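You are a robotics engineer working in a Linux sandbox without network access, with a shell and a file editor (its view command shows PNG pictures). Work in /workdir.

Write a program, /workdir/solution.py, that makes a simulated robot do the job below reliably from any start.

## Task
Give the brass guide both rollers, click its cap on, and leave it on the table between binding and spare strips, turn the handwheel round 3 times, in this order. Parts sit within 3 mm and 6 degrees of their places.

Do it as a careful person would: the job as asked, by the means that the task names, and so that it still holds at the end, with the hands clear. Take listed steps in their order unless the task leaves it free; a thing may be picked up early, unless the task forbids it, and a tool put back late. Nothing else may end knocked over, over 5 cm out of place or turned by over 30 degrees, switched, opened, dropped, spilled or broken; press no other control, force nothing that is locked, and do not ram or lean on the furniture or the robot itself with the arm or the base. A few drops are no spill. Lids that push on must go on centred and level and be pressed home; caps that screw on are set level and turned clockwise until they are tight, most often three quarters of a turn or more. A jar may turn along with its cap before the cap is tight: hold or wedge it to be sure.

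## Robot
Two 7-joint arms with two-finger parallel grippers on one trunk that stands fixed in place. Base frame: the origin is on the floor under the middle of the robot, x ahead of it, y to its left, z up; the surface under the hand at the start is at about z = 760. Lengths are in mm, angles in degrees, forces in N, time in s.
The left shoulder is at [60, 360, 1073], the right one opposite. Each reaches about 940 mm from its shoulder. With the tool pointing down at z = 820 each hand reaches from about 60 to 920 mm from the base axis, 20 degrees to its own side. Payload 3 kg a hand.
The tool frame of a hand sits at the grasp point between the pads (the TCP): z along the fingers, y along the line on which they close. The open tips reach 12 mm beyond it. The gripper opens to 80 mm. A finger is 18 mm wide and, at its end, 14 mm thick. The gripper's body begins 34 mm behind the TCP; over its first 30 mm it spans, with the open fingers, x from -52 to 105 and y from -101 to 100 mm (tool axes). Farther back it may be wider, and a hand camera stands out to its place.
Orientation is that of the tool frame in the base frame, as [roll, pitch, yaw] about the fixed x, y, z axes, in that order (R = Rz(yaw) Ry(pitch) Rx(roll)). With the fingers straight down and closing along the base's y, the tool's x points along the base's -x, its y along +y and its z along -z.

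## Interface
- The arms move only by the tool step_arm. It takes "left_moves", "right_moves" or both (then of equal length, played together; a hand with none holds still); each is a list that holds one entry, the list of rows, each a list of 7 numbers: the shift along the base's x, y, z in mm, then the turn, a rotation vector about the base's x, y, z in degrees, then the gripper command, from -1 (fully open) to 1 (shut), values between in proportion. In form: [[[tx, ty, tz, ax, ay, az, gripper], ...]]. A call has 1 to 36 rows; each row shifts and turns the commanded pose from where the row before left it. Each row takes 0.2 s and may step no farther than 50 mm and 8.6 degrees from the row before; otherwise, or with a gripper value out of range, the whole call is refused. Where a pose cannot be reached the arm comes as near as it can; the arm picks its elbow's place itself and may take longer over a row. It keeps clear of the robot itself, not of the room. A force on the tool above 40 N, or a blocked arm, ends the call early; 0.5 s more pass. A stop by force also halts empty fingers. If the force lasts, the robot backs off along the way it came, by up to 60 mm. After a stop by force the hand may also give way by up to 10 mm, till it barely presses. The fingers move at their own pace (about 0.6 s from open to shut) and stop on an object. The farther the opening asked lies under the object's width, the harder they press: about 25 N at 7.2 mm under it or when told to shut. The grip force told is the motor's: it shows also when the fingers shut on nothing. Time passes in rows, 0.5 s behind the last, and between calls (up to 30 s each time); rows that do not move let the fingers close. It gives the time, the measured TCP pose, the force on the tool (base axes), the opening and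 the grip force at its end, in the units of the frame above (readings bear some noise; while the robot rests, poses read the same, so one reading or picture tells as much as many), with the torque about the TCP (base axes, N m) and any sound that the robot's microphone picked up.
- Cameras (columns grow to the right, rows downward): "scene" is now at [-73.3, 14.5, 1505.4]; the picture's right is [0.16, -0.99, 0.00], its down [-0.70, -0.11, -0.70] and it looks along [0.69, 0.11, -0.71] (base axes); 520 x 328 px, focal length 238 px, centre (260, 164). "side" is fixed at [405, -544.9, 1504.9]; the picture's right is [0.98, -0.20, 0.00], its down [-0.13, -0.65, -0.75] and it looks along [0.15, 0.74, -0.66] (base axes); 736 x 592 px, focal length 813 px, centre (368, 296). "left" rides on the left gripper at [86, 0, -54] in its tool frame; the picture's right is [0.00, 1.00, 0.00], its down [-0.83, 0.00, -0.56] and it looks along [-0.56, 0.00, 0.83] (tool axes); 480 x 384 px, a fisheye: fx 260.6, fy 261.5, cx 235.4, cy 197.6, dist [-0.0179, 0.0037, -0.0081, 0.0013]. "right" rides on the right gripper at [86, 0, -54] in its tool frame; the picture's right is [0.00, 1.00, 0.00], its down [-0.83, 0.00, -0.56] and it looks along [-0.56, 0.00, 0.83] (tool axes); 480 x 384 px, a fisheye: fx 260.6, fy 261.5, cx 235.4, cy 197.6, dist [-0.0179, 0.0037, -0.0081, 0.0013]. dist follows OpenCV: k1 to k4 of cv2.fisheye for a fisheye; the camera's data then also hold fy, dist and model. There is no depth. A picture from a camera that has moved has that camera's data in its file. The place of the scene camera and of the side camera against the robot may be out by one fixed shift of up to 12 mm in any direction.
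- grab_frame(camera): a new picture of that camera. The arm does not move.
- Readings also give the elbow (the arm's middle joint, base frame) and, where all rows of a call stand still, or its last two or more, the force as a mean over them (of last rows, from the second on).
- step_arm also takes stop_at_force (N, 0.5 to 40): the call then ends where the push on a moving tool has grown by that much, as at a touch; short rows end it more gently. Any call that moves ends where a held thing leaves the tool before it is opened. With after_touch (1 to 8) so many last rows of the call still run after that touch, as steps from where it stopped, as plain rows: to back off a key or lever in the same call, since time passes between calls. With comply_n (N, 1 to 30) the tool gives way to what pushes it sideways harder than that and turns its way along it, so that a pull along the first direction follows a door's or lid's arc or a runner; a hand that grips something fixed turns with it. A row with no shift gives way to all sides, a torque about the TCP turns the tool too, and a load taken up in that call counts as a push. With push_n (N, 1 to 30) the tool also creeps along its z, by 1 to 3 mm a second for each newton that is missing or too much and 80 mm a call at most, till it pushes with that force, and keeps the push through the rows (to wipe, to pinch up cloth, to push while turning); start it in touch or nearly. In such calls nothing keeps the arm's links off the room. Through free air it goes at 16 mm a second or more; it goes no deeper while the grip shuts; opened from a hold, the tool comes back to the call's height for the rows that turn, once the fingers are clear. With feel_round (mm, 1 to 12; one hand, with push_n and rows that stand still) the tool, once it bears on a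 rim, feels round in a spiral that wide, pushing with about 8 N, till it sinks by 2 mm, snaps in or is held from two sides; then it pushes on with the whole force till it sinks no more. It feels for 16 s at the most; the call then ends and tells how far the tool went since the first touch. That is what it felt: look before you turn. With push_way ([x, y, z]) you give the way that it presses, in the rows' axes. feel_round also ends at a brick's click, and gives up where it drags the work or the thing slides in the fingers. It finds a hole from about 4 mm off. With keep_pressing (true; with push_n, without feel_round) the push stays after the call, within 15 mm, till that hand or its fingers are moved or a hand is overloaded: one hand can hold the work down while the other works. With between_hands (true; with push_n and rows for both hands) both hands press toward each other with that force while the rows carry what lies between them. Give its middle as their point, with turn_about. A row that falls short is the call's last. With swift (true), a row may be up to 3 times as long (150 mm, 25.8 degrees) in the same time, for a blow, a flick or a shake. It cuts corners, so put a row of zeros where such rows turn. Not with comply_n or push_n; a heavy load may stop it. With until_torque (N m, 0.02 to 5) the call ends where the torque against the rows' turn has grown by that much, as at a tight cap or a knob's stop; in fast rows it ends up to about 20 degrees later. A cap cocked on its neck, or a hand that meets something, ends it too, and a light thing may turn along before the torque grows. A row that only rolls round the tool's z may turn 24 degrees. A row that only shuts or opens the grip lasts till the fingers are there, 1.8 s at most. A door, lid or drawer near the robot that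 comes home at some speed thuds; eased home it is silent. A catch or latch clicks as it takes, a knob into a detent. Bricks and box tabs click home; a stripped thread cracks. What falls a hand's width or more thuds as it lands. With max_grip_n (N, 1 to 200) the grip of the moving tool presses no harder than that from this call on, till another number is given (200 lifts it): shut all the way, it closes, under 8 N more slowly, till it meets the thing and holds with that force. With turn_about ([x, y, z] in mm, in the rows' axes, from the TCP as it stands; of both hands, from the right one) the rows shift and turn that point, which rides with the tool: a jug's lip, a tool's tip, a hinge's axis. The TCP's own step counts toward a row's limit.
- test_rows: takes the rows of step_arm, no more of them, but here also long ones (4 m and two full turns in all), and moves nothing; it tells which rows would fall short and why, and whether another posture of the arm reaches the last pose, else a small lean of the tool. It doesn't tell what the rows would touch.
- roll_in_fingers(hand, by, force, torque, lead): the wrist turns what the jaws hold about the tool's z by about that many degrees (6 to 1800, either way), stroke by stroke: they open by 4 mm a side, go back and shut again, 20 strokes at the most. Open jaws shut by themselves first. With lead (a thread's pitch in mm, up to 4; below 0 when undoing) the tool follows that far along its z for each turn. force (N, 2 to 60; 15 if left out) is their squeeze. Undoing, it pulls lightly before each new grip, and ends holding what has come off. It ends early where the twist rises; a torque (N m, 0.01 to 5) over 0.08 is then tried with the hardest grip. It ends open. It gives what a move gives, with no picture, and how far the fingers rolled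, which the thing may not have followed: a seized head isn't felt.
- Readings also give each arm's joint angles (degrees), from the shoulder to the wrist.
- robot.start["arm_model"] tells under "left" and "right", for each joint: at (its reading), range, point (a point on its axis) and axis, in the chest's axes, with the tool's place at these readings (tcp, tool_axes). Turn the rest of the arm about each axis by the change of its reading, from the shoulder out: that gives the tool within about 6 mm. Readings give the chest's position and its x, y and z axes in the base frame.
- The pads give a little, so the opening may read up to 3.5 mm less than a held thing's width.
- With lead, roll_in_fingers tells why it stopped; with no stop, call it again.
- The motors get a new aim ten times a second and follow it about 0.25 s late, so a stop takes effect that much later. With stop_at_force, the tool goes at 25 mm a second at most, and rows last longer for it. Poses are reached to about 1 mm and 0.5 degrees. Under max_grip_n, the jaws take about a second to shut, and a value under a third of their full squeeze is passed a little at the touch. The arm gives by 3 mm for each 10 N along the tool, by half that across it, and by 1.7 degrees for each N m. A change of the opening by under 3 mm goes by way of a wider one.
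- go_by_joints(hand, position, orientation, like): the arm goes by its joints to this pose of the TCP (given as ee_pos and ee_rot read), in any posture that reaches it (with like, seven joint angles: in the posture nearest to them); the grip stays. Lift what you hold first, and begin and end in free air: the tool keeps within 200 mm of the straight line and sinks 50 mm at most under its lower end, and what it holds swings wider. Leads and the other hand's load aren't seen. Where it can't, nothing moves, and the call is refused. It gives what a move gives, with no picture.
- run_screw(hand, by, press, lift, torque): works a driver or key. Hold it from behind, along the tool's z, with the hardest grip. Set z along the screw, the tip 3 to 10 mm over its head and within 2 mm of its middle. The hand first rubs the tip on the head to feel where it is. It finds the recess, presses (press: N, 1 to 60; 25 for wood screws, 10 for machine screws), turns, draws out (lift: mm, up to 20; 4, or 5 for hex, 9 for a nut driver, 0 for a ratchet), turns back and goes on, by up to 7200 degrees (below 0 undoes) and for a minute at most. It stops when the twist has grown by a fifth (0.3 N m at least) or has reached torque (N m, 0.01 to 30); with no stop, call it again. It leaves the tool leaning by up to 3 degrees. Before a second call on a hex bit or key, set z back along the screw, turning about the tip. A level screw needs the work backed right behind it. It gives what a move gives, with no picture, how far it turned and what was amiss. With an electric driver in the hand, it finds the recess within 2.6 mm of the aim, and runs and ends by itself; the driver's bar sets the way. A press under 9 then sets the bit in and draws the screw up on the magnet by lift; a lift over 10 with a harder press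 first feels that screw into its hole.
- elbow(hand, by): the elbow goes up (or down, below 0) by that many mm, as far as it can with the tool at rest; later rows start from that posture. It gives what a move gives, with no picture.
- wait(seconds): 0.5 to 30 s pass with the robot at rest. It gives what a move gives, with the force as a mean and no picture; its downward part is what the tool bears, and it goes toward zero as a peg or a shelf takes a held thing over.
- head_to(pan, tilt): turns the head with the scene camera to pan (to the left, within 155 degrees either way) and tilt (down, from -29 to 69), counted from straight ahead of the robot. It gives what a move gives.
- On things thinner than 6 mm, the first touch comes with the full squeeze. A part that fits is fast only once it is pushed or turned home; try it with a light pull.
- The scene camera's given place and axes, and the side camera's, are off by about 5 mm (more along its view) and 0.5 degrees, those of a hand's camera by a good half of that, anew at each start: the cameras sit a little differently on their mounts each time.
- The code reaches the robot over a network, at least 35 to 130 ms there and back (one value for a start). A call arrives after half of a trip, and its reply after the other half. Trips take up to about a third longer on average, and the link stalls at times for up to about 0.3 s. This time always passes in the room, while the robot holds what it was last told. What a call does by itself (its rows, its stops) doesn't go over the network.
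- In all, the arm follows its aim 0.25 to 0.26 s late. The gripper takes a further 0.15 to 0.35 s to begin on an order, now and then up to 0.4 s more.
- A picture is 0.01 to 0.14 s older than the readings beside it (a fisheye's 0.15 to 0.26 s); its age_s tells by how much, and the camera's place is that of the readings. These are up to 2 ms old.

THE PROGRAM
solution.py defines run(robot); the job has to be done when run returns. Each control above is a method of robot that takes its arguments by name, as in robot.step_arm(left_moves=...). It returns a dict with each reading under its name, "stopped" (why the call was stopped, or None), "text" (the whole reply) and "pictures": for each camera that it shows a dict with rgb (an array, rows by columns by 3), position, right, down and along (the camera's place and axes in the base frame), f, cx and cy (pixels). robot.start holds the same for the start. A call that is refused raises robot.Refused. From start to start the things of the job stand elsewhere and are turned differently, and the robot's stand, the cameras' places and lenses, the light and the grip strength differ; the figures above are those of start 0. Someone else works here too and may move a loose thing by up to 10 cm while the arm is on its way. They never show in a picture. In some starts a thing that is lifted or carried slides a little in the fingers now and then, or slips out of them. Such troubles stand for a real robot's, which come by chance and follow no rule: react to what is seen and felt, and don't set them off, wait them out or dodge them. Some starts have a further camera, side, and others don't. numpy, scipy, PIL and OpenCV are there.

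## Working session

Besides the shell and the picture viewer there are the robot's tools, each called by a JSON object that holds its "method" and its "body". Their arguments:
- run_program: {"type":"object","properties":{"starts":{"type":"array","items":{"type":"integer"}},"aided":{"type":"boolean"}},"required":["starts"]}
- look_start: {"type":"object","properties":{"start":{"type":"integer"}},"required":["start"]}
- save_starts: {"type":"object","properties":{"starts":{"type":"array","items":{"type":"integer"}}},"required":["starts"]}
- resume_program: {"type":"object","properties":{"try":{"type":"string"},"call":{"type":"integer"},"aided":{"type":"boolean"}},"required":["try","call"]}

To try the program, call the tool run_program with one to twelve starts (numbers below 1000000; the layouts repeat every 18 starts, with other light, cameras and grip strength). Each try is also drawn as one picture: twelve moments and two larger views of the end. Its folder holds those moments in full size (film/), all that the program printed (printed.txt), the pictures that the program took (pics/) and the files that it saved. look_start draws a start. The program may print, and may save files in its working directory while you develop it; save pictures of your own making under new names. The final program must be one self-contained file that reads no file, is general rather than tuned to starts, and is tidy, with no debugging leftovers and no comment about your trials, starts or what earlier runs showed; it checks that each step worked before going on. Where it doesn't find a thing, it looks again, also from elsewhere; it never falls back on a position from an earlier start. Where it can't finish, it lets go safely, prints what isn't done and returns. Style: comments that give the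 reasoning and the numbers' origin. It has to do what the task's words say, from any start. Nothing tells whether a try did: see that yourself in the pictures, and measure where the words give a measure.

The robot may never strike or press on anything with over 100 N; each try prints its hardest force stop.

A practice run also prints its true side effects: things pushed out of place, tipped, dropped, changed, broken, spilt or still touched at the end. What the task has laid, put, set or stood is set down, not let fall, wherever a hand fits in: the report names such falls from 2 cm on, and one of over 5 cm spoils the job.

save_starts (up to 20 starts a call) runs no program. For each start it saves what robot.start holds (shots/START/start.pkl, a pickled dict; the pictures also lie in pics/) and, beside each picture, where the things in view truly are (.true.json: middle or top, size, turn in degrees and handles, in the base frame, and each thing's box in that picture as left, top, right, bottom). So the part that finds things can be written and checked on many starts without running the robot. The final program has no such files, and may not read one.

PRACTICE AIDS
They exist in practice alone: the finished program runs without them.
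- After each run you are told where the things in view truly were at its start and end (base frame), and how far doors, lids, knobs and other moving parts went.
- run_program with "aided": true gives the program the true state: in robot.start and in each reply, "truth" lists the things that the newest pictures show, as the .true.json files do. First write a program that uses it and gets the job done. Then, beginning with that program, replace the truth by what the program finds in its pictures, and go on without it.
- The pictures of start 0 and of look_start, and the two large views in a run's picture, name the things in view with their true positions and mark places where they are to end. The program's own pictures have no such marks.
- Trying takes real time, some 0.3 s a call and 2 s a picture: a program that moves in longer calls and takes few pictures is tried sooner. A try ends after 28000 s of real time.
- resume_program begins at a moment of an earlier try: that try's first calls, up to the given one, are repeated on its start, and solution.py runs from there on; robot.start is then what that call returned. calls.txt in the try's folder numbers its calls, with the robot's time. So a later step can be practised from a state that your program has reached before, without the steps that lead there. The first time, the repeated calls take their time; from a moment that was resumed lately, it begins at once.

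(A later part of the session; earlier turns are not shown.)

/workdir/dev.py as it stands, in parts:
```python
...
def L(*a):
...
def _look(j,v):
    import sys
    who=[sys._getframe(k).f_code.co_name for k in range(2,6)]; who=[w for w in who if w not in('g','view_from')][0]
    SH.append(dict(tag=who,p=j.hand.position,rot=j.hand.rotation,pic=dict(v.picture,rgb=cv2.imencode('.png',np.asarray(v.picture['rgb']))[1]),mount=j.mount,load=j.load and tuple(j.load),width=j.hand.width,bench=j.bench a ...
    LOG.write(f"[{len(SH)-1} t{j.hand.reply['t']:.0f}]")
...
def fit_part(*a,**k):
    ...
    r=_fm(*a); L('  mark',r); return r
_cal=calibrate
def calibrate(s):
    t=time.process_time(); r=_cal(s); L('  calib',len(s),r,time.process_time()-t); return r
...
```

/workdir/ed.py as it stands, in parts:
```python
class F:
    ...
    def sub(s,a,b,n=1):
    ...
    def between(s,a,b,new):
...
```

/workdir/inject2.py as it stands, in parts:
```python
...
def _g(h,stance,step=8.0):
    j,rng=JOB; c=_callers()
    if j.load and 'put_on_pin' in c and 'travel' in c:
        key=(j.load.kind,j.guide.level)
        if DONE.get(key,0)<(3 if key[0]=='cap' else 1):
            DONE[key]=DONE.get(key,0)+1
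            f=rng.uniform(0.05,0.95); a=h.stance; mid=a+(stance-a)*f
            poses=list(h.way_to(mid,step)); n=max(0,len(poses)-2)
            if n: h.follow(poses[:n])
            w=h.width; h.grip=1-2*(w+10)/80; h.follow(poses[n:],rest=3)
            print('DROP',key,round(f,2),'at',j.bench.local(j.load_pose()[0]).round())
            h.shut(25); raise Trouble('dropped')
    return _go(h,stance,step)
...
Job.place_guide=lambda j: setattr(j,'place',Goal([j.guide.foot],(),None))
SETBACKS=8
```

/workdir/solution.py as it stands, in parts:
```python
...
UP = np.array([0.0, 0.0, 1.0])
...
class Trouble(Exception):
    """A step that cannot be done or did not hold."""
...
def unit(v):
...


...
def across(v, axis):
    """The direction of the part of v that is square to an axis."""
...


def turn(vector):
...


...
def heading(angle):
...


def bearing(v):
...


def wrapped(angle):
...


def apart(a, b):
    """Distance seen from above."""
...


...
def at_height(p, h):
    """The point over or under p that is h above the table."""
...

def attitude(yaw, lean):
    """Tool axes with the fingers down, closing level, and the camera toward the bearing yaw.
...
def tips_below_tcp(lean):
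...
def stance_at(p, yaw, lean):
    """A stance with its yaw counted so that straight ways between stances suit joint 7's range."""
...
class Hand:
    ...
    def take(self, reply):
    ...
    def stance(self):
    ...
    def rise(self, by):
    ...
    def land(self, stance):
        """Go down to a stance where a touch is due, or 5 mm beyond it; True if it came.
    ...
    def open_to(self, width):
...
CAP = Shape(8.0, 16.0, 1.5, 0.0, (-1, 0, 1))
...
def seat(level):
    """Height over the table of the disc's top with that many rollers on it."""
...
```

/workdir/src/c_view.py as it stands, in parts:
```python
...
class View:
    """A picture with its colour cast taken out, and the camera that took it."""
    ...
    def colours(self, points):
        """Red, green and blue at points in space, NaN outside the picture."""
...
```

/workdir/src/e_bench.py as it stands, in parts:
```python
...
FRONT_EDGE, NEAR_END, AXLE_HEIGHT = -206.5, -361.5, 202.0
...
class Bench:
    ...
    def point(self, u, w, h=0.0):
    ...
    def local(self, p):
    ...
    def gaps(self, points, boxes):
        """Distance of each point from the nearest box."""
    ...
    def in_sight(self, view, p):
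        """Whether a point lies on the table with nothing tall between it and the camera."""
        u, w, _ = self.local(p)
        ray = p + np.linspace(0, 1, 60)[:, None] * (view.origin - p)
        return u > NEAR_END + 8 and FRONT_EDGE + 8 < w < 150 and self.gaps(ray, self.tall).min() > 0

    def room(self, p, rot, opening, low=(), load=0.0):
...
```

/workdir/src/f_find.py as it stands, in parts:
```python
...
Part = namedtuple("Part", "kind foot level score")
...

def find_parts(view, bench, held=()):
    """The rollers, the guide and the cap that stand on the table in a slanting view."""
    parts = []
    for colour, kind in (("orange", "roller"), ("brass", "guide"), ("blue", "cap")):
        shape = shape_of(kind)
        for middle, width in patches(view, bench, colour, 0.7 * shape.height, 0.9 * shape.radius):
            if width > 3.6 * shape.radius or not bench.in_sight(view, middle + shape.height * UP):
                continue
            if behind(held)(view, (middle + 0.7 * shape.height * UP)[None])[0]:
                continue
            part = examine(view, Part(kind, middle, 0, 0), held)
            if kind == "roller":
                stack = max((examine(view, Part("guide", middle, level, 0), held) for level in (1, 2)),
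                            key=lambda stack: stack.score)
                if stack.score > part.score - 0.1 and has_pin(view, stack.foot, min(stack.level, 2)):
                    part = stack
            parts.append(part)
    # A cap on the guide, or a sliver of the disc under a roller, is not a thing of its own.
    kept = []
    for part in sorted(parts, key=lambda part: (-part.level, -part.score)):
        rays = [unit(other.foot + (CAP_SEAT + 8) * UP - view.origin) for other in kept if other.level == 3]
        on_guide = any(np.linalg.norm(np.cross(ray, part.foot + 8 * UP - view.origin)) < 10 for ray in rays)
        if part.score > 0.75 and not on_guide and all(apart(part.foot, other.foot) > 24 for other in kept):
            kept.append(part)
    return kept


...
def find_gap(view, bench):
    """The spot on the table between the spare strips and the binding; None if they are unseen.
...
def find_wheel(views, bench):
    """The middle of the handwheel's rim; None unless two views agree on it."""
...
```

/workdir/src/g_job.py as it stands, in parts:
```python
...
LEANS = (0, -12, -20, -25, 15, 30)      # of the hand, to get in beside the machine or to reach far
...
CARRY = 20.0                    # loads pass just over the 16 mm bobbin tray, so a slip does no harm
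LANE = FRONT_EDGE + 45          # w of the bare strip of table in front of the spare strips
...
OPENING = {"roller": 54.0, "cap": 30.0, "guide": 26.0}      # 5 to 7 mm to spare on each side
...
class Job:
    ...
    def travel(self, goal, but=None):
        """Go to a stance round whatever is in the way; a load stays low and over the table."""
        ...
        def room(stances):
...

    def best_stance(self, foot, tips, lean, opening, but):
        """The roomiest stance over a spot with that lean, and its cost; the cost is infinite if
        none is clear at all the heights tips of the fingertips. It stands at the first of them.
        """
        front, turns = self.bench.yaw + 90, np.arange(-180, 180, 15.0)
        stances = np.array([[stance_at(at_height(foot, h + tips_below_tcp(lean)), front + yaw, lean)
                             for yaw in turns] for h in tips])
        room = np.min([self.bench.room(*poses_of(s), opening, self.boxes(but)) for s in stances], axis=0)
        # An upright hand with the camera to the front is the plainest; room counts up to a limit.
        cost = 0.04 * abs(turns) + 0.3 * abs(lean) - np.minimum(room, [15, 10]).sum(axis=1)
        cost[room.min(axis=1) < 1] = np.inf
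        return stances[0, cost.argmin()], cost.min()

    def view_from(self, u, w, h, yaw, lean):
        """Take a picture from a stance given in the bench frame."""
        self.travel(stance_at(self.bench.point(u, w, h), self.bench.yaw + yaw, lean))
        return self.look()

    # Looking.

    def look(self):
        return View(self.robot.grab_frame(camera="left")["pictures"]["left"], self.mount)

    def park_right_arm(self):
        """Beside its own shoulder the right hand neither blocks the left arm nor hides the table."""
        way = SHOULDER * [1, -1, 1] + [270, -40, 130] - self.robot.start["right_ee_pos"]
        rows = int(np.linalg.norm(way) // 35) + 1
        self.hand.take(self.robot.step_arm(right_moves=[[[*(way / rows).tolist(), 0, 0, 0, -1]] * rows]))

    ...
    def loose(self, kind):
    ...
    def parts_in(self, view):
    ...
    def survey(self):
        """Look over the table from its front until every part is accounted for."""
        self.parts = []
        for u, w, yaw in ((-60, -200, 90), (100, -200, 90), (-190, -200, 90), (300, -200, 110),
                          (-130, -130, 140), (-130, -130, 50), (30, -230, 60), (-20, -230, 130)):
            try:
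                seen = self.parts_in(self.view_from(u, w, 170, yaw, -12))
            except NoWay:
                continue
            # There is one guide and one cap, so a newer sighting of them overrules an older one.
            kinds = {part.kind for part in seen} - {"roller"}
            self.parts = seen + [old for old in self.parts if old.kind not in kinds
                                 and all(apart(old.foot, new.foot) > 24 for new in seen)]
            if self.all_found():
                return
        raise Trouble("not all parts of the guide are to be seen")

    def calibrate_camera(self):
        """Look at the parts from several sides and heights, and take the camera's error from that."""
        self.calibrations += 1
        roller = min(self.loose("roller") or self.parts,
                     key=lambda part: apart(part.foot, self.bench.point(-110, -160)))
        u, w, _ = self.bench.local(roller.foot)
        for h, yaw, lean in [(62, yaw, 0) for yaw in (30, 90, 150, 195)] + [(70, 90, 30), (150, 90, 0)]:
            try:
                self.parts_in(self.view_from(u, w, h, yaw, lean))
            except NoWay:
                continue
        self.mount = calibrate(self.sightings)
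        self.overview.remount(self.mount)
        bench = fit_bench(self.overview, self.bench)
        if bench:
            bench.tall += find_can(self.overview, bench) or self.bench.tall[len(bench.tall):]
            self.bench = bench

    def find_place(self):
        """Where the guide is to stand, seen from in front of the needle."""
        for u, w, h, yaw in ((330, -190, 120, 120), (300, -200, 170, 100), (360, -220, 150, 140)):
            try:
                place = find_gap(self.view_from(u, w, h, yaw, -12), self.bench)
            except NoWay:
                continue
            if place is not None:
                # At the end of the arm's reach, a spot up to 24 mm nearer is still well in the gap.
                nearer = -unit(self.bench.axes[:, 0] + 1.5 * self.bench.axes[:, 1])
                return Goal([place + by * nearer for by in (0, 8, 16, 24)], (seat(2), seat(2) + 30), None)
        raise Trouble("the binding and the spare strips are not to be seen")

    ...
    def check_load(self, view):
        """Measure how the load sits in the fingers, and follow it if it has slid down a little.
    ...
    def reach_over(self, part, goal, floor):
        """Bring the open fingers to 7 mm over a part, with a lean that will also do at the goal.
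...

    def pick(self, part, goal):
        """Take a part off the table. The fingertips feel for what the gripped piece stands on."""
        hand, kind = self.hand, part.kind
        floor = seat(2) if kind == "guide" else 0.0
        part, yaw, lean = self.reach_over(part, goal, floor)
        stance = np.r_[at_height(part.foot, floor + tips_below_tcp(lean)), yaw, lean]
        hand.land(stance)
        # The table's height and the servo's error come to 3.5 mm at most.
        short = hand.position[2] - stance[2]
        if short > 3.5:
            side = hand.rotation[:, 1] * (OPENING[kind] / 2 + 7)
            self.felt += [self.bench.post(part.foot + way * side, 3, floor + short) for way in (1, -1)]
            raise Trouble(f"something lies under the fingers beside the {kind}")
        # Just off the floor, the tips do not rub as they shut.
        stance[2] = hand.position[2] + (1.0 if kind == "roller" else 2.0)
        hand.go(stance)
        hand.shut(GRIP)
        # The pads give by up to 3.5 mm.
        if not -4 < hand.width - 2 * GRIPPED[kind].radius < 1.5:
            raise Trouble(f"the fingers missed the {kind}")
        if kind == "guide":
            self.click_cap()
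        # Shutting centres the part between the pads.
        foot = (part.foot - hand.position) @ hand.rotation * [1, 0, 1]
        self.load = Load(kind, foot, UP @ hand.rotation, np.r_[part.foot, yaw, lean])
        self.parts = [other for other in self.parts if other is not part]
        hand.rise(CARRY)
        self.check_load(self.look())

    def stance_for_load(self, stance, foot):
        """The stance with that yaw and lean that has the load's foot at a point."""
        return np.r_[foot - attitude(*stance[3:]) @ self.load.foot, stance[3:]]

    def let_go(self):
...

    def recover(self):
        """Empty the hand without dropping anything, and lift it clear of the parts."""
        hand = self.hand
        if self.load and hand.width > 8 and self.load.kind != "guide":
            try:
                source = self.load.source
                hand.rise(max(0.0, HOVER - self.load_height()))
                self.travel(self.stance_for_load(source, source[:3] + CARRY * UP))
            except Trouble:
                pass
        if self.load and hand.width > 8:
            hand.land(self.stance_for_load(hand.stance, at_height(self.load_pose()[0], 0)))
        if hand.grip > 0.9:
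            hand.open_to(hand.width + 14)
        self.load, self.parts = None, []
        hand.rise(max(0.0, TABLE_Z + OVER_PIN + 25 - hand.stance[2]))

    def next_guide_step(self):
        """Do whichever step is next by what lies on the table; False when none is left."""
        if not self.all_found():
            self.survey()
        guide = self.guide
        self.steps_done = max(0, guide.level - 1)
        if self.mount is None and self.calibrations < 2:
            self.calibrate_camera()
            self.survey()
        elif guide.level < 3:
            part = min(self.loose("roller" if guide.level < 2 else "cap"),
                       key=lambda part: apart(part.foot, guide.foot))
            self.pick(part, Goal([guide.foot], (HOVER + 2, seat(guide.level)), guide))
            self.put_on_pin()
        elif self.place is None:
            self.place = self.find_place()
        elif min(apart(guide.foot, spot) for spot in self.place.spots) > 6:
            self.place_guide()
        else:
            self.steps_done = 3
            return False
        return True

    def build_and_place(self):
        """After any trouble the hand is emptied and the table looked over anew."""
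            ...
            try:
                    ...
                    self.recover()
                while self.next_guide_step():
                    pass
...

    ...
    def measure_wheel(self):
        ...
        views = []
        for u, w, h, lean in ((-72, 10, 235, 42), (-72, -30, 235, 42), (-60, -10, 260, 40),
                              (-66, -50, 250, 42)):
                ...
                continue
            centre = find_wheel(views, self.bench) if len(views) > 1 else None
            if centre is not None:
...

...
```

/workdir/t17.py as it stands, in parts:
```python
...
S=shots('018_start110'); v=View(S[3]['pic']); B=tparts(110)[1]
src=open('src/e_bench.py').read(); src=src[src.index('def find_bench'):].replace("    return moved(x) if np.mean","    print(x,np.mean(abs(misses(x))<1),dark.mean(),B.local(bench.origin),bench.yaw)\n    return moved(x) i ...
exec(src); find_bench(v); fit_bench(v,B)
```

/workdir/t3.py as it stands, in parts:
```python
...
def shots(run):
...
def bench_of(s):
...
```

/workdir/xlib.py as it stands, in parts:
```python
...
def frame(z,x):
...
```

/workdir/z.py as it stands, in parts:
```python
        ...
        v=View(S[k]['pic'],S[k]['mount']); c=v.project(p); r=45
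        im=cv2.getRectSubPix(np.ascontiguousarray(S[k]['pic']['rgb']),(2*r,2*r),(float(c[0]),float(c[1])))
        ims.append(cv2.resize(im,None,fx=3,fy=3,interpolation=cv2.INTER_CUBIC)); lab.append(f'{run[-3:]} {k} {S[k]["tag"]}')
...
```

View /workdir/v/a.png

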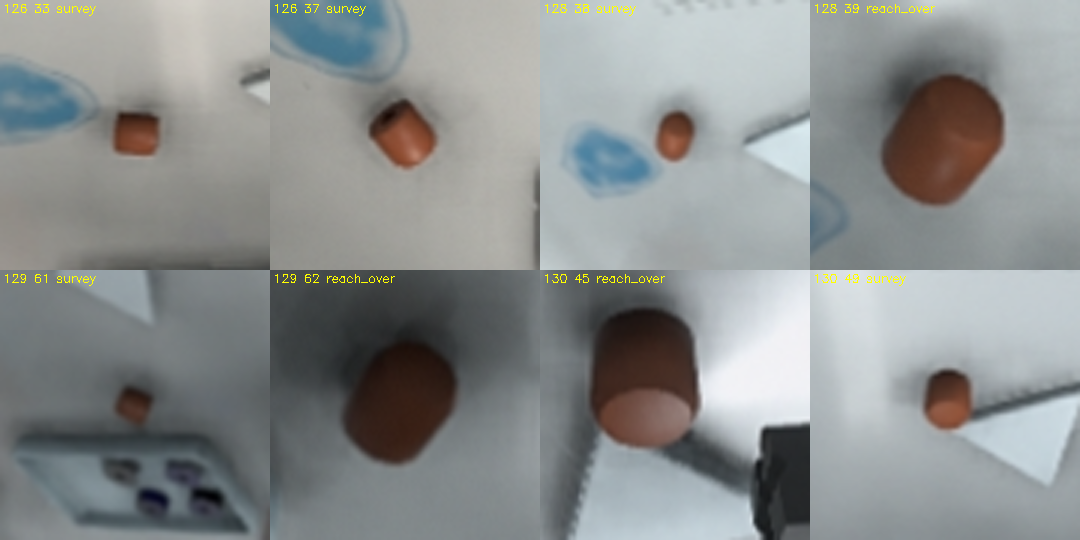

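```bash
cd /workdir; mkdir -p old/src_v5; cp src/*.py old/src_v5/; sed -i "s/np.ascontiguousarray(S\[k\]\['pic'\]\['rgb'\])/np.ascontiguousarray(S[k]['pic']['rgb'][...,::-1])/" z.py; grep -n "def shots" -A6 t3.py; cat mont.py | head -20; cat > /tmp/e2.py <<'EOF'
import sys; sys.path.insert(0,'/workdir')
from ed import F
c=F('src/c_view.py'); c.sub('pictures\n\nclass View','pictures\n\n\nclass View')
e=F('src/e_bench.py')
e.sub('''        """Whether a point lies on the table with nothing tall between it and the camera."""
''','''        """Whether a point lies on the table, off the tall things and not behind one of them."""
''')
e.sub('''        return u > NEAR_END + 8 and FRONT_EDGE + 8 < w < 150 and self.gaps(ray, self.tall).min() > 0
''','''        gaps = self.gaps(ray, self.tall)
        return u > NEAR_END + 8 and FRONT_EDGE + 8 < w < 150 and gaps[0] > 8 and gaps.min() > 0
''')
f=F('src/f_find.py')
f.sub('''def find_parts(view, bench, held=()):
''','''def fit_cap(view, foot, axis):
    """Fit the cap along an axis. It is as high as wide, so lying does not lower its middle."""
    middle = foot + CAP.radius * UP
    axis = axis if axis @ (view.origin - middle) > 0 else -axis
    return fit_part(view, CAP, middle - axis * CAP.height / 2, axis)


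def find_cap_axis(views, foot):
    """The spot under the cap's middle and the way from its open end to its closed one; None if unseen.

    One slanting view cannot tell a standing cap from one that lies along the view, so it takes two.
    """
    rows = [[fit_cap(view, foot, axis) for view in views] for axis in [UP, *heading(np.arange(0, 180, 10))]]
    fits = max(rows, key=lambda row: sum(fit.score for fit in row))
    if sum(fit.score > 0.7 for fit in fits) < 2:
        return None
    middle = np.median([fit.foot + fit.axis * CAP.height / 2 for fit in fits], axis=0)
    view, fit = max(zip(views, fits), key=lambda pair: unit(pair[0].origin - middle) @ pair[1].axis)
    # The end seen most squarely is the open one if its middle is much darker than its rim.
    spokes = turn(np.arange(0, 360, 30)[:, None] * fit.axis) @ across(np.ones(3), fit.axis)
    inner, rim = (view.colours(fit.foot + CAP.height * fit.axis + r * spokes)[2] for r in (2.5, 5.5))
    return at_height(middle, 0), -fit.axis if inner.mean() < 0.75 * np.median(rim) else fit.axis


def find_parts(view, bench, held=()):
''')
f.sub('''                    part = stack
''','''                    part = stack
            if kind == "cap" and part.score <= 0.75:
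                # After a fall it may lie on its side.
                score = max(fit_cap(view, middle, axis).score for axis in heading(np.arange(0, 180, 20)))
                part = Part(kind, middle, 0, score)
''')
g=F('src/g_job.py')
g.sub('''    def best_stance(self, foot, tips, lean, opening, but):
''','''    def best_stance(self, foot, tips, lean, opening, but, yaws=np.arange(0, 360, 15)):
''')
g.sub('''        front, turns = self.bench.yaw + 90, np.arange(-180, 180, 15.0)
        stances = np.array([[stance_at(at_height(foot, h + tips_below_tcp(lean)), front + yaw, lean)
                             for yaw in turns] for h in tips])
''','''        stances = np.array([[stance_at(at_height(foot, h + tips_below_tcp(lean)), self.bench.yaw + yaw, lean)
                             for yaw in yaws] for h in tips])
''')
g.sub('''        cost = 0.04 * abs(turns) + 0.3''','''        cost = 0.04 * abs(wrapped(yaws - 90)) + 0.3''')
g.sub('''        none is clear at all the heights tips of the fingertips. It stands at the first of them.
''','''        none is clear at all the heights tips of the fingertips. It stands at the first of them.

        yaws are those to choose from, in the bench frame.
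''')
g.between('''    def view_from(''','''    # Looking.''','')
g.sub('''    def park_right_arm(self):''','''    def views_from(self, stances):
        """Pictures from those stances, in the bench frame, that the arm can get to."""
        for u, w, h, yaw, lean in stances:
            try:
                self.travel(stance_at(self.bench.point(u, w, h), self.bench.yaw + yaw, lean))
            except NoWay:
                continue
            yield self.look()

    def park_right_arm(self):''')
g.between('''        for u, w, yaw in ((-60, -200, 90)''','''            # There is one guide''','''        spots = ((-60, -200, 90), (100, -200, 90), (-190, -200, 90), (300, -200, 110),
                 (-130, -130, 140), (-130, -130, 50), (30, -230, 60), (-20, -230, 130))
        for view in self.views_from((u, w, 170, yaw, -12) for u, w, yaw in spots):
            seen = self.parts_in(view)
''')
g.between('''        for h, yaw, lean in [(62''','''        self.mount = calibrate(''','''        for view in self.views_from([(u, w, 62, yaw, 0) for yaw in (30, 90, 150, 195)]
                                    + [(u, w, 70, 90, 30), (u, w, 150, 90, 0)]):
            self.parts_in(view)
''')
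g.between('''        for u, w, h, yaw in ((330''','''            if place is not None:''','''        for view in self.views_from([(330, -190, 120, 120, -12), (300, -200, 170, 100, -12),
                                     (360, -220, 150, 140, -12)]):
            place = find_gap(view, self.bench)
''')
g.between('''        for u, w, h, lean in ((-72''','''            centre = find_wheel(''','''        for view in self.views_from([(-72, 10, 235, 0, 42), (-72, -30, 235, 0, 42), (-60, -10, 260, 0, 40),
                                     (-66, -50, 250, 0, 42)]):
            views.append(view)
''')
g.between('''    def pick(self, part, goal):''','''        stance = np.r_[at_height(part.foot, floor''','''    def lift(self, part, yaw, lean, floor=0.0):
        """Grip a part from above and lift it. The fingertips feel for what the piece stands on."""
        hand, kind = self.hand, part.kind
''')
g.sub('''        # The table's height and the servo's error come to 3.5 mm at most.
        short = hand.position[2] - stance[2]
        if short > 3.5:
''','''        # The errors of servo and table come to 3.5 mm. The cap is high enough to be gripped over
        # something as flat as the chalk.
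        short = hand.position[2] - stance[2]
        if short > (8 if kind == "cap" else 3.5):
''')
g.sub('''        hand.rise(CARRY)
        self.check_load(self.look())
''','''        hand.rise(CARRY)

    def pick(self, part, goal):
        floor = seat(2) if part.kind == "guide" else 0.0
        self.lift(*self.reach_over(part, goal, floor), floor)
        self.check_load(self.look())
''')
g.sub('''    def recover(self):''','''    def tip_cap(self, cap, axis):
        """Take a toppled cap with one lean and set it down with another, on the table's bare front.

        The leans span 70 degrees, and from under 30 degrees off upright the cap falls on its open
        end. Failing that, it is laid with its closed end to the front, where the wrist has room.
        """
        def options(foot, yaws):
            plans = [self.best_stance(foot, (CARRY + 2, 1), lean, OPENING["cap"], cap, np.array([yaw]))
                     for yaw in yaws for lean in (*LEANS, 45)]
            return [(stance, cost) for stance, cost in plans if np.isfinite(cost)]

        def merit(plan):
            (take, cost), (give, later) = plan
            _, back, up = attitude(*give[3:]) @ attitude(*take[3:]).T @ axis @ self.bench.axes
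            return (2 + up if up > 0.87 else -back - abs(up) if abs(up) < 0.45 else -9) - (cost + later) / 300

        around = np.arange(0, 360, 30)
        along = around if axis[2] < -0.5 else bearing(axis) - self.bench.yaw + np.array([0, 180])
        gives = [option for u in (-130, -60) for option in options(self.bench.point(u, LANE + 15), around)]
        plans = list(itertools.product(options(cap.foot, along), gives))
        if not plans:
            raise Trouble("the hand has no room at the toppled cap")
        (take, _), (give, _) = max(plans, key=merit)
        self.hand.open_to(OPENING["cap"])
        self.travel(take, cap)
        self.lift(cap, *take[3:])
        self.travel(give)
        self.hand.land(give - [0, 0, CARRY, 0, 0])
        self.let_go()

    def stand_cap_up(self):
        """After a fall the cap may lie on its side or stand on its head; see that it stands upright."""
        for _ in range(5):
            u, w, _ = self.bench.local(self.loose("cap")[0].foot)
            sides = self.views_from((u, w, 62, yaw, 0) for yaw in (90, 150, 210, 30, -30, -90))
            found = find_cap_axis(list(itertools.islice(sides, 3)), self.bench.point(u, w))
            if found is None:
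                raise Trouble("the cap is not where it was")
            foot, axis = found
            if axis[2] > 0.5:
                return
            # Gripped nearer its closed end, the open end sticks out and meets the table first.
            self.parts = [self.guide, Part("cap", at_height(foot + 3 * axis, 0), 0, 0)]
            self.tip_cap(self.parts[1], axis)
            self.survey()
        raise Trouble("the cap does not stay upright")

    def recover(self):''')
g.sub('''    def next_guide_step(self):
''','''    def next_guide_step(self, after_setback):
''')
g.sub('''        elif guide.level < 3:
''','''        elif guide.level < 3:
            if guide.level == 2 and after_setback:
                self.stand_cap_up()
                guide = self.guide
''')
g.sub("while self.next_guide_step():","while self.next_guide_step(setbacks > 0):")
EOF
python3 /tmp/e2.py;  awk 'length>110{print FILENAME": "FNR": "length}' src/*.py
python3 - <<'EOF'
from ed import F
d=F('dev.py'); d.sub("not in('g','view_from')","not in('g','views_from')")
d.sub("_cal=calibrate\n","""_fca=find_cap_axis
def find_cap_axis(*a):
    r=_fca(*a); L('  capaxis',len(a[0]),r); return r
_cal=calibrate
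""")
i=F('inject2.py'); i.sub("(3 if key[0]=='cap' else 1)","(4 if key[0]=='cap' else 0)"); i.sub("SETBACKS=8","SETBACKS=9")
EOF
cat src/*.py dev.py inject2.py > solution.py; python3 -c "import ast;ast.parse(open('solution.py').read())"
cat > t21.py <<'EOF'
import sys; A=sys.argv[1:]; sys.argv=sys.argv[:1]
from t8 import *
for run,ks,p in (('023_start126',range(33,41),(556,-46)),('023_start128',range(37,43),(542,-16)),('023_start129',range(49,63),(602,-93))):
    S=shots(run); o=[]
    for k in ks:
        v=View(S[k]['pic'],S[k]['mount']); t=time.time(); P=[q for q in find_parts(v,bench_of(S[k])) if q.kind=='cap']
        o.append(f'{k}:'+','.join(f'{apart(q.foot,p):.0f}/{q.score:.2f}' for q in P)+f'({time.time()-t:.1f})')
    print(run,*o)
for run,ks,p in (('023_start126',(33,37,38),(556,-46)),('023_start128',(38,39),(542,-16)),('023_start129',(61,62),(602,-93)),('023_start130',(40,41),(521,-34))):
    S=shots(run); t=time.time(); print(find_cap_axis([View(S[k]['pic'],S[k]['mount']) for k in ks],at_height(p,0)),time.time()-t)
EOF
python3 t21.py
```

```text
29:def shots(run):
30-    S=pickle.load(open(glob.glob(f'runs/{run}*/shots.pkl')[0],'rb'))
31-    for s in S: s['pic']['rgb']=cv2.imdecode(s['pic']['rgb'],1)
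32-    return S
33-def bench_of(s):
34-    b=Bench(s['bench'][0],s['bench'][1]); b.tall=s['bench'][2]; return b
import sys,cv2,numpy as np
def mont(files,cols,out,scale=1.0,labels=None):
    ims=[cv2.imread(f) if isinstance(f,str) else f for f in files]
    ims=[cv2.resize(i,None,fx=scale,fy=scale,interpolation=cv2.INTER_CUBIC) for i in ims]
    h=max(i.shape[0] for i in ims);w=max(i.shape[1] for i in ims)
    rows=(len(ims)+cols-1)//cols
    M=np.zeros((rows*h,cols*w,3),np.uint8)
    for k,i in enumerate(ims):
        i=i.copy()
        l=labels[k] if labels else (files[k][-28:] if isinstance(files[k],str) else str(k))
        cv2.putText(i,l,(3,12),0,0.4,(0,255,255),1)
        M[k//cols*h:k//cols*h+i.shape[0],k%cols*w:k%cols*w+i.shape[1]]=i
    cv2.imwrite(out,M)
if __name__=='__main__':
    mont(sys.argv[4:],int(sys.argv[2]),sys.argv[1],float(sys.argv[3]))
023_start126 33:4/1.00(1.2) 34:7/1.00(1.2) 35:3/0.81(1.4) 36:(0.4) 37:2/0.98(1.4) 38:2/1.00(1.2) 39:5/1.00(1.3) 40:4/0.98(1.3)
023_start128 37:2/1.00(1.3) 38:1/0.93(0.6) 39:1/0.90(1.1) 40:2/1.00(1.4) 41:1/0.90(0.7) 42:1/0.90(1.0)
023_start129 49:3/0.95(1.2) 50:4/1.00(1.7) 51:(0.8) 52:3/1.00(1.3) 53:5/1.00(1.6) 54:(0.8) 55:(0.3) 56:(0.7) 57:2/0.90(1.0) 58:3/1.00(1.1) 59:3/1.00(1.6) 60:3/1.00(1.3) 61:2/0.90(0.7) 62:4/0.83(2.3)
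(array([556.4, -45.9, 760. ]), array([ 0.8,  0.6, -0. ])) 3.551281690597534
(array([542.3, -17.3, 760. ]), array([-0.2,  1. ,  0. ])) 2.434561014175415
(array([602. , -94.6, 760. ]), array([-1. , -0.2,  0. ])) 2.2971506118774414
(array([520.7, -34. , 760. ]), array([0., 0., 1.])) 2.4940366744995117
```

{"method": "run_program", "body": {"starts": [126,128,129,131], "aided": true}}

```text
start 126: the program ran to its end; ended at 506 s after 314 calls; force stops 0; side effects: guide cap on the floor; picture: runs/024_start126/film.png
truly, at the start (base frame, mm): table between binding and spare strips top [856.0, 333.0, 760.0], turned -135.0 degrees; brass guide middle [643.0, 113.0, 777.0], turned -159.0 degrees; guide roller middle [549.0, 57.0, 765.0], turned -114.0 degrees; guide roller middle [497.0, 6.0, 765.0], turned -121.0 degrees; guide cap middle [618.0, -73.0, 768.0], turned -143.0 degrees; handwheel middle [698.0, -16.0, 962.0], turned to 0.0 degrees (shut 0.0, open 360.0); oil can middle [551.0, -254.0, 853.0], turned -35.0 degrees; bobbin winder latch middle [752.0, 1.0, 1020.0], turned to -35.0 degrees (shut -35.0, open 10.0); stitch button middle [758.0, 93.0, 1025.0], slid to -0.0 (shut 0.0, open 3.0); red thread cone middle [760.0, -286.0, 890.0], turned -135.0 degrees; counter reset button middle [740.0, 75.0, 1025.0], slid to -0.0 (shut 0.0, open 3.0); speed dial middle [710.0, 53.0, 1037.0], turned to 0.0 degrees (shut -90.0, open 90.0); needle lamp switch middle [836.0, 129.0, 1015.0], turned to -40.0 degrees (shut -40.0, open 40.0); upper tension knob middle [917.0, 285.0, 1010.0], turned to 0.0 degrees (shut -150.0, open 150.0); bobbin winder spindle middle [771.0, 28.0, 1014.0], turned to 0.0 degrees (shut 0.0, open 360.0);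 stitch length dial middle [713.0, 86.0, 928.0], turned to -15.0 degrees (shut -105.0, open 105.0)
truly, at the end (base frame, mm): table between binding and spare strips top [856.0, 333.0, 760.0], turned -135.0 degrees; brass guide middle [644.0, 114.0, 777.0], turned -159.0 degrees; guide roller middle [644.0, 114.0, 769.0], turned -69.0 degrees; guide roller middle [643.0, 113.0, 780.0], turned -100.0 degrees; guide cap middle [338.0, 258.0, 8.0], turned 73.0 degrees; handwheel middle [698.0, -16.0, 962.0], turned to 0.0 degrees (shut 0.0, open 360.0); speed dial middle [710.0, 53.0, 1037.0], turned to 0.0 degrees (shut -90.0, open 90.0); stitch length dial middle [713.0, 86.0, 928.0], turned to -15.0 degrees (shut -105.0, open 105.0); bobbin winder latch middle [752.0, 1.0, 1020.0], turned to -35.0 degrees (shut -35.0, open 10.0); reverse lever middle [708.0, 87.0, 868.0], turned to -0.0 degrees (shut 0.0, open 25.0); white tailor's chalk middle [600.0, 12.0, 763.0], turned -115.0 degrees; needle lamp switch middle [836.0, 129.0, 1015.0], turned to -40.0 degrees (shut -40.0, open 40.0); marker pen middle [430.0, -122.0, 769.0], turned 169.0 degrees; white bobbin middle [684.0, -90.0, 768.0], turned -135.0 degrees; power switch middle [486.0, 59.0, 682.0], turned to 40.0 degrees (shut -40.0, open 40.0); empty bobbin middle [659.0, -121.0, 768.0], turned -135.0 degrees
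truly, parts that move: handwheel turns from 0 (shut) to 360 (open) degrees: 0 at the start, 0 to 0 on the way, 0 at the end; bobbin winder latch turns from -35 (shut) to 10 (open) degrees: -35 at the start, -35 to -35 on the way, -35 at the end; stitch button slides from 0 (shut) to 3 (open) mm: -0 at the start, -0 to -0 on the way, -0 at the end; counter reset button slides from 0 (shut) to 3 (open) mm: -0 at the start, -0 to -0 on the way, -0 at the end; speed dial turns from -90 (shut) to 90 (open) degrees: 0 at the start, 0 to 0 on the way, 0 at the end; needle lamp switch turns from -40 (shut) to 40 (open) degrees: -40 at the start, -40 to -40 on the way, -40 at the end; upper tension knob turns from -150 (shut) to 150 (open) degrees: 0 at the start, 0 to 0 on the way, 0 at the end; bobbin winder spindle turns from 0 (shut) to 360 (open) degrees: 0 at the start, 0 to 0 on the way, 0 at the end
DROP ('cap', 2) 0.58 at [ -60. -107.   37.]
Setback: dropped.
Setback: not all parts of the guide are to be seen.
Setback: not all parts of the guide are to be seen.
Setback: not all parts of the guide are to be seen.
Setback: not all parts of the guide are to be seen.
Setback: not all parts of the guide are to be seen.
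Setback: not all parts of the guide are to be seen.
Setback: not all parts of the guide are to be seen.
Setback: not all parts of the guide are to be seen.
Stopped: there were too many setbacks.
Not done: its cap clicked on; the guide left between binding and spare strips; three turns of the handwheel.

start 128: the program ran to its end; ended at 502 s after 313 calls; force stops 0; side effects: guide cap on the floor; picture: runs/024_start128/film.png
truly, at the start (base frame, mm): table between binding and spare strips top [856.0, 333.0, 760.0], turned -135.0 degrees; brass guide middle [668.0, 153.0, 777.0], turned -57.0 degrees; guide roller middle [546.0, 52.0, 765.0], turned -132.0 degrees; guide roller middle [470.0, -20.0, 765.0], turned -141.0 degrees; guide cap middle [534.0, -58.0, 768.0], turned -21.0 degrees; handwheel middle [698.0, -16.0, 962.0], turned to 0.0 degrees (shut 0.0, open 360.0); bobbin winder latch middle [752.0, 1.0, 1020.0], turned to -35.0 degrees (shut -35.0, open 10.0); speed dial middle [710.0, 53.0, 1037.0], turned to 0.0 degrees (shut -90.0, open 90.0); stitch length dial middle [713.0, 86.0, 928.0], turned to -15.0 degrees (shut -105.0, open 105.0); oil can middle [551.0, -254.0, 853.0], turned -35.0 degrees; bobbin winder spindle middle [771.0, 28.0, 1014.0], turned to 0.0 degrees (shut 0.0, open 360.0); red thread cone middle [760.0, -286.0, 890.0], turned -135.0 degrees; reverse lever middle [708.0, 87.0, 868.0], turned to -0.0 degrees (shut 0.0, open 25.0); needle lamp switch middle [836.0, 129.0, 1015.0], turned to -40.0 degrees (shut -40.0, open 40.0); marker cap middle [423.0, -172.0, 768.0], turned 169.0 degrees; marker pen middle [430.0, -122.0, 769.0], turned 169.0 degrees
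truly, at the end (base frame, mm): table between binding and spare strips top [856.0, 333.0, 760.0], turned -135.0 degrees; brass guide middle [667.0, 153.0, 777.0], turned -56.0 degrees; guide roller middle [667.0, 153.0, 769.0], turned -102.0 degrees; guide roller middle [667.0, 154.0, 780.0], turned -95.0 degrees; guide cap middle [718.0, -231.0, 9.0], turned 10.0 degrees; handwheel middle [698.0, -16.0, 962.0], turned to 0.0 degrees (shut 0.0, open 360.0); speed dial middle [710.0, 53.0, 1037.0], turned to 0.0 degrees (shut -90.0, open 90.0); stitch length dial middle [713.0, 86.0, 928.0], turned to -15.0 degrees (shut -105.0, open 105.0); bobbin winder latch middle [752.0, 1.0, 1020.0], turned to -35.0 degrees (shut -35.0, open 10.0); bobbin winder spindle middle [771.0, 28.0, 1014.0], turned to 0.0 degrees (shut 0.0, open 360.0); reverse lever middle [708.0, 87.0, 868.0], turned to -0.0 degrees (shut 0.0, open 25.0); white tailor's chalk middle [600.0, 12.0, 763.0], turned -115.0 degrees; marker pen middle [430.0, -122.0, 769.0], turned 169.0 degrees; white bobbin middle [684.0, -90.0, 768.0], turned -135.0 degrees; power switch middle [486.0, 59.0, 682.0], turned to 40.0 degrees (shut -40.0, open 40.0); empty bobbin middle [659.0, -121.0, 768.0], turned -135.0 degrees
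truly, parts that move: handwheel turns from 0 (shut) to 360 (open) degrees: 0 at the start, 0 to 0 on the way, 0 at the end; bobbin winder latch turns from -35 (shut) to 10 (open) degrees: -35 at the start, -35 to -35 on the way, -35 at the end; speed dial turns from -90 (shut) to 90 (open) degrees: 0 at the start, 0 to 0 on the way, 0 at the end; stitch length dial turns from -105 (shut) to 105 (open) degrees: -15 at the start, -15 to -15 on the way, -15 at the end; bobbin winder spindle turns from 0 (shut) to 360 (open) degrees: 0 at the start, 0 to 0 on the way, 0 at the end; reverse lever turns from 0 (shut) to 25 (open) degrees: -0 at the start, -0 to -0 on the way, -0 at the end; needle lamp switch turns from -40 (shut) to 40 (open) degrees: -40 at the start, -40 to -40 on the way, -40 at the end; upper tension knob turns from -150 (shut) to 150 (open) degrees: 0 at the start, 0 to 0 on the way, 0 at the end
DROP ('cap', 2) 0.81 at [  14. -155.   41.]
Setback: dropped.
DROP ('cap', 2) 0.5 at [  25. -160.   33.]
Setback: dropped.
Setback: not all parts of the guide are to be seen.
Setback: not all parts of the guide are to be seen.
Setback: not all parts of the guide are to be seen.
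Setback: not all parts of the guide are to be seen.
Setback: not all parts of the guide are to be seen.
Setback: not all parts of the guide are to be seen.
Setback: not all parts of the guide are to be seen.
Stopped: there were too many setbacks.
Not done: its cap clicked on; the guide left between binding and spare strips; three turns of the handwheel.

start 129: the program ran to its end; ended at 405 s after 263 calls; force stops 0; side effects: none; picture: runs/024_start129/film.png
truly, at the start (base frame, mm): table between binding and spare strips top [820.0, 297.0, 760.0], turned -135.0 degrees; brass guide middle [567.0, 74.0, 777.0], turned -140.0 degrees; guide roller middle [493.0, 0.0, 765.0], turned -143.0 degrees; guide roller middle [447.0, -53.0, 765.0], turned -142.0 degrees; guide cap middle [586.0, -91.0, 768.0], turned -136.0 degrees; handwheel middle [663.0, -51.0, 962.0], turned to 0.0 degrees (shut 0.0, open 360.0); stitch button middle [723.0, 58.0, 1025.0], slid to -0.0 (shut 0.0, open 3.0); speed dial middle [674.0, 17.0, 1037.0], turned to 0.0 degrees (shut -90.0, open 90.0); counter reset button middle [704.0, 40.0, 1025.0], slid to -0.0 (shut 0.0, open 3.0); needle lamp switch middle [800.0, 94.0, 1015.0], turned to -40.0 degrees (shut -40.0, open 40.0); stitch length dial middle [678.0, 51.0, 928.0], turned to -15.0 degrees (shut -105.0, open 105.0); bobbin winder spindle middle [736.0, -8.0, 1014.0], turned to 0.0 degrees (shut 0.0, open 360.0); bobbin winder latch middle [717.0, -34.0, 1020.0], turned to -35.0 degrees (shut -35.0, open 10.0); reverse lever middle [673.0, 52.0, 868.0], turned to -0.0 degrees (shut 0.0, open 25.0); upper tension knob middle [881.0, 250.0, 1010.0], turned to 0.0 degrees (shut -150.0, open 150.0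); thread take-up lever middle [916.0, 260.0, 1001.0], turned to 0.0 degrees (shut -2.0, open 66.0)
truly, at the end (base frame, mm): table between binding and spare strips top [820.0, 297.0, 760.0], turned -135.0 degrees; brass guide middle [565.0, 76.0, 777.0], turned -140.0 degrees; guide roller middle [565.0, 77.0, 769.0], turned -114.0 degrees; guide roller middle [565.0, 76.0, 780.0], turned -142.0 degrees; guide cap middle [565.0, 76.0, 795.0], turned 173.0 degrees; handwheel middle [663.0, -51.0, 962.0], turned to 0.0 degrees (shut 0.0, open 360.0); speed dial middle [674.0, 17.0, 1037.0], turned to 0.0 degrees (shut -90.0, open 90.0); stitch length dial middle [678.0, 51.0, 928.0], turned to -15.0 degrees (shut -105.0, open 105.0); bobbin winder latch middle [717.0, -34.0, 1020.0], turned to -35.0 degrees (shut -35.0, open 10.0); bobbin winder spindle middle [736.0, -8.0, 1014.0], turned to 0.0 degrees (shut 0.0, open 360.0); reverse lever middle [673.0, 52.0, 868.0], turned to -0.0 degrees (shut 0.0, open 25.0); white tailor's chalk middle [565.0, -24.0, 763.0], turned -115.0 degrees; needle lamp switch middle [800.0, 94.0, 1015.0], turned to -40.0 degrees (shut -40.0, open 40.0); marker pen middle [395.0, -157.0, 769.0], turned 169.0 degrees; white bobbin middle [649.0, -126.0, 768.0], turned -135.0 degrees; power switch middle [451.0, 23.0, 682.0], turned to 40.0 degrees (shut -40.0, open 40.0)
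truly, parts that move: handwheel turns from 0 (shut) to 360 (open) degrees: 0 at the start, 0 to 0 on the way, 0 at the end; stitch button slides from 0 (shut) to 3 (open) mm: -0 at the start, -0 to -0 on the way, -0 at the end; speed dial turns from -90 (shut) to 90 (open) degrees: 0 at the start, 0 to 0 on the way, 0 at the end; counter reset button slides from 0 (shut) to 3 (open) mm: -0 at the start, -0 to -0 on the way, -0 at the end; needle lamp switch turns from -40 (shut) to 40 (open) degrees: -40 at the start, -40 to -40 on the way, -40 at the end; stitch length dial turns from -105 (shut) to 105 (open) degrees: -15 at the start, -15 to -15 on the way, -15 at the end; bobbin winder spindle turns from 0 (shut) to 360 (open) degrees: 0 at the start, 0 to 0 on the way, 0 at the end; bobbin winder latch turns from -35 (shut) to 10 (open) degrees: -35 at the start, -35 to -35 on the way, -35 at the end
DROP ('cap', 2) 0.68 at [-86. -84.  39.]
Setback: dropped.
DROP ('cap', 2) 0.26 at [-86. -83.  20.]
Setback: dropped.
DROP ('cap', 2) 0.88 at [ -91. -108.   20.]
Setback: dropped.
DROP ('cap', 2) 0.08 at [ -86. -107.   22.]
Setback: dropped.
Stopped: end of practice.
Not done: three turns of the handwheel.

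start 131: the program ran to its end; ended at 276 s after 167 calls; force stops 0; side effects: none; picture: runs/024_start131/film.png
truly, at the start (base frame, mm): table between binding and spare strips top [820.0, 297.0, 760.0], turned -135.0 degrees; brass guide middle [542.0, 62.0, 777.0], turned -137.0 degrees; guide roller middle [498.0, 13.0, 765.0], turned -138.0 degrees; guide roller middle [544.0, -109.0, 765.0], turned -153.0 degrees; guide cap middle [622.0, -68.0, 768.0], turned -112.0 degrees; handwheel middle [663.0, -51.0, 962.0], turned to 0.0 degrees (shut 0.0, open 360.0); speed dial middle [674.0, 17.0, 1037.0], turned to 0.0 degrees (shut -90.0, open 90.0); counter reset button middle [704.0, 40.0, 1025.0], slid to -0.0 (shut 0.0, open 3.0); stitch button middle [723.0, 58.0, 1025.0], slid to -0.0 (shut 0.0, open 3.0); red thread cone middle [725.0, -322.0, 890.0], turned -135.0 degrees; oil can middle [516.0, -290.0, 853.0], turned -35.0 degrees; stitch length dial middle [678.0, 51.0, 928.0], turned to -15.0 degrees (shut -105.0, open 105.0); needle lamp switch middle [800.0, 94.0, 1015.0], turned to -40.0 degrees (shut -40.0, open 40.0); empty bobbin middle [624.0, -157.0, 768.0], turned -135.0 degrees; red bobbin middle [653.0, -178.0, 768.0], turned -135.0 degrees; bobbin tray middle [636.0, -170.0, 768.0], turned -129.0 degrees
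truly, at the end (base frame, mm): table between binding and spare strips top [820.0, 297.0, 760.0], turned -135.0 degrees; brass guide middle [540.0, 59.0, 777.0], turned -124.0 degrees; guide roller middle [540.0, 59.0, 769.0], turned -96.0 degrees; guide roller middle [540.0, 59.0, 780.0], turned -120.0 degrees; guide cap middle [622.0, -68.0, 768.0], turned -112.0 degrees; handwheel middle [663.0, -51.0, 962.0], turned to 0.0 degrees (shut 0.0, open 360.0); speed dial middle [674.0, 17.0, 1037.0], turned to 0.0 degrees (shut -90.0, open 90.0); counter reset button middle [704.0, 40.0, 1025.0], slid to -0.0 (shut 0.0, open 3.0); stitch length dial middle [678.0, 51.0, 928.0], turned to -15.0 degrees (shut -105.0, open 105.0); stitch button middle [723.0, 58.0, 1025.0], slid to -0.0 (shut 0.0, open 3.0); reverse lever middle [673.0, 52.0, 868.0], turned to -0.0 degrees (shut 0.0, open 25.0); white tailor's chalk middle [565.0, -24.0, 763.0], turned -115.0 degrees; marker pen middle [395.0, -157.0, 769.0], turned 169.0 degrees; white bobbin middle [649.0, -126.0, 768.0], turned -135.0 degrees; power switch middle [451.0, 23.0, 682.0], turned to 40.0 degrees (shut -40.0, open 40.0); empty bobbin middle [624.0, -157.0, 768.0], turned -135.0 degrees
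truly, parts that move: handwheel turns from 0 (shut) to 360 (open) degrees: 0 at the start, 0 to 0 on the way, 0 at the end; speed dial turns from -90 (shut) to 90 (open) degrees: 0 at the start, 0 to 0 on the way, 0 at the end; counter reset button slides from 0 (shut) to 3 (open) mm: -0 at the start, -0 to -0 on the way, -0 at the end; stitch button slides from 0 (shut) to 3 (open) mm: -0 at the start, -0 to -0 on the way, -0 at the end; stitch length dial turns from -105 (shut) to 105 (open) degrees: -15 at the start, -15 to -15 on the way, -15 at the end; needle lamp switch turns from -40 (shut) to 40 (open) degrees: -40 at the start, -40 to -40 on the way, -40 at the end; reverse lever turns from 0 (shut) to 25 (open) degrees: -0 at the start, -0 to -0 on the way, -0 at the end; upper tension knob turns from -150 (shut) to 150 (open) degrees: 0 at the start, 0 to 0 on the way, 0 at the end
Setback: the roller did not go down the pin.
Setback: the cap is not where it was.
Setback: the cap is not where it was.
Setback: the cap is not where it was.
Setback: the cap is not where it was.
Setback: the cap is not where it was.
Setback: the cap is not where it was.
Setback: the cap is not where it was.
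Setback: the cap is not where it was.
Stopped: there were too many setbacks.
Not done: its cap clicked on; the guide left between binding and spare strips; three turns of the handwheel.
```

```bash
cd /workdir; for s in 126 128 129 131; do echo == $s; grep -n -E "capaxis|!!|snap" runs/024_start$s/log.txt | cut -c1-150; done
```

```text
== 126
60:  !! travel dropped
69:[34 t216]  !! survey not all parts of the guide are to be seen
78:[42 t256]  !! survey not all parts of the guide are to be seen
88:[50 t297]  !! survey not all parts of the guide are to be seen
97:[58 t338]  !! survey not all parts of the guide are to be seen
106:[66 t378]  !! survey not all parts of the guide are to be seen
115:[74 t419]  !! survey not all parts of the guide are to be seen
124:[82 t459]  !! survey not all parts of the guide are to be seen
133:[90 t499]  !! survey not all parts of the guide are to be seen
== 128
53:  !! travel dropped
58:[27 t175]  !! travel there is no clear way for the arm
59:  !! travel there is no clear way for the arm
60:  !! travel there is no clear way for the arm
61:  !! travel there is no clear way for the arm
62:  capaxis 2 (array([594.55,  88.07, 760.  ]), array([0., 0., 1.]))
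74:  !! travel dropped
83:[38 t246]  !! survey not all parts of the guide are to be seen
93:[46 t287]  !! survey not all parts of the guide are to be seen
102:[54 t329]  !! survey not all parts of the guide are to be seen
111:[62 t370]  !! survey not all parts of the guide are to be seen
120:[70 t410]  !! survey not all parts of the guide are to be seen
129:[78 t452]  !! survey not all parts of the guide are to be seen
139:[86 t494]  !! survey not all parts of the guide are to be seen
== 129
54:  !! travel dropped
57:  !! travel there is no clear way for the arm
59:[26 t176]  !! travel there is no clear way for the arm
63:[28 t192]  capaxis 3 (array([548.27, -62.08, 760.  ]), array([0., 0., 1.]))
73:  !! travel dropped
78:[34 t238]  !! travel there is no clear way for the arm
80:[35 t247]  capaxis 3 (array([543.45, -58.98, 760.  ]), array([0., 0., 1.]))
89:  !! travel dropped
94:[41 t293]  !! travel there is no clear way for the arm
96:[42 t300]  capaxis 3 (array([526.42, -47.3 , 760.  ]), array([0., 0., 1.]))
105:  !! travel dropped
110:[48 t343]  !! travel there is no clear way for the arm
112:[49 t351]  capaxis 3 (array([525.89, -44.05, 760.  ]), array([0., 0., 1.]))
127:  follow stopped in row 2 (left hand): it sank and bears again, or is held from two sides; the commanded pose is now th ['the left tool went since
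== 131
68:  !! travel there is no clear way for the arm
69:  !! travel there is no clear way for the arm
70:  !! travel there is no clear way for the arm
71:  !! travel there is no clear way for the arm
72:  !! travel there is no clear way for the arm
73:  !! travel there is no clear way for the arm
74:  capaxis 0 None
77:  !! travel there is no clear way for the arm
78:  !! travel there is no clear way for the arm
79:  !! travel there is no clear way for the arm
80:  !! travel there is no clear way for the arm
81:  !! travel there is no clear way for the arm
82:  !! travel there is no clear way for the arm
83:  capaxis 0 None
86:  !! travel there is no clear way for the arm
87:  !! travel there is no clear way for the arm
88:  !! travel there is no clear way for the arm
89:  !! travel there is no clear way for the arm
90:  !! travel there is no clear way for the arm
91:  !! travel there is no clear way for the arm
92:  capaxis 0 None
95:  !! travel there is no clear way for the arm
96:  !! travel there is no clear way for the arm
97:  !! travel there is no clear way for the arm
98:  !! travel there is no clear way for the arm
99:  !! travel there is no clear way for the arm
100:  !! travel there is no clear way for the arm
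101:  capaxis 0 None
104:  !! travel there is no clear way for the arm
105:  !! travel there is no clear way for the arm
106:  !! travel there is no clear way for the arm
107:  !! travel there is no clear way for the arm
108:  !! travel there is no clear way for the arm
109:  !! travel there is no clear way for the arm
110:  capaxis 0 None
114:  !! travel there is no clear way for the arm
115:  !! travel there is no clear way for the arm
116:  !! travel there is no clear way for the arm
117:  !! travel there is no clear way for the arm
118:  !! travel there is no clear way for the arm
119:  !! travel there is no clear way for the arm
120:  capaxis 0 None
123:  !! travel there is no clear way for the arm
124:  !! travel there is no clear way for the arm
125:  !! travel there is no clear way for the arm
126:  !! travel there is no clear way for the arm
127:  !! travel there is no clear way for the arm
128:  !! travel there is no clear way for the arm
129:  capaxis 0 None
132:  !! travel there is no clear way for the arm
133:  !! travel there is no clear way for the arm
134:  !! travel there is no clear way for the arm
135:  !! travel there is no clear way for the arm
136:  !! travel there is no clear way for the arm
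137:  !! travel there is no clear way for the arm
138:  capaxis 0 None
```

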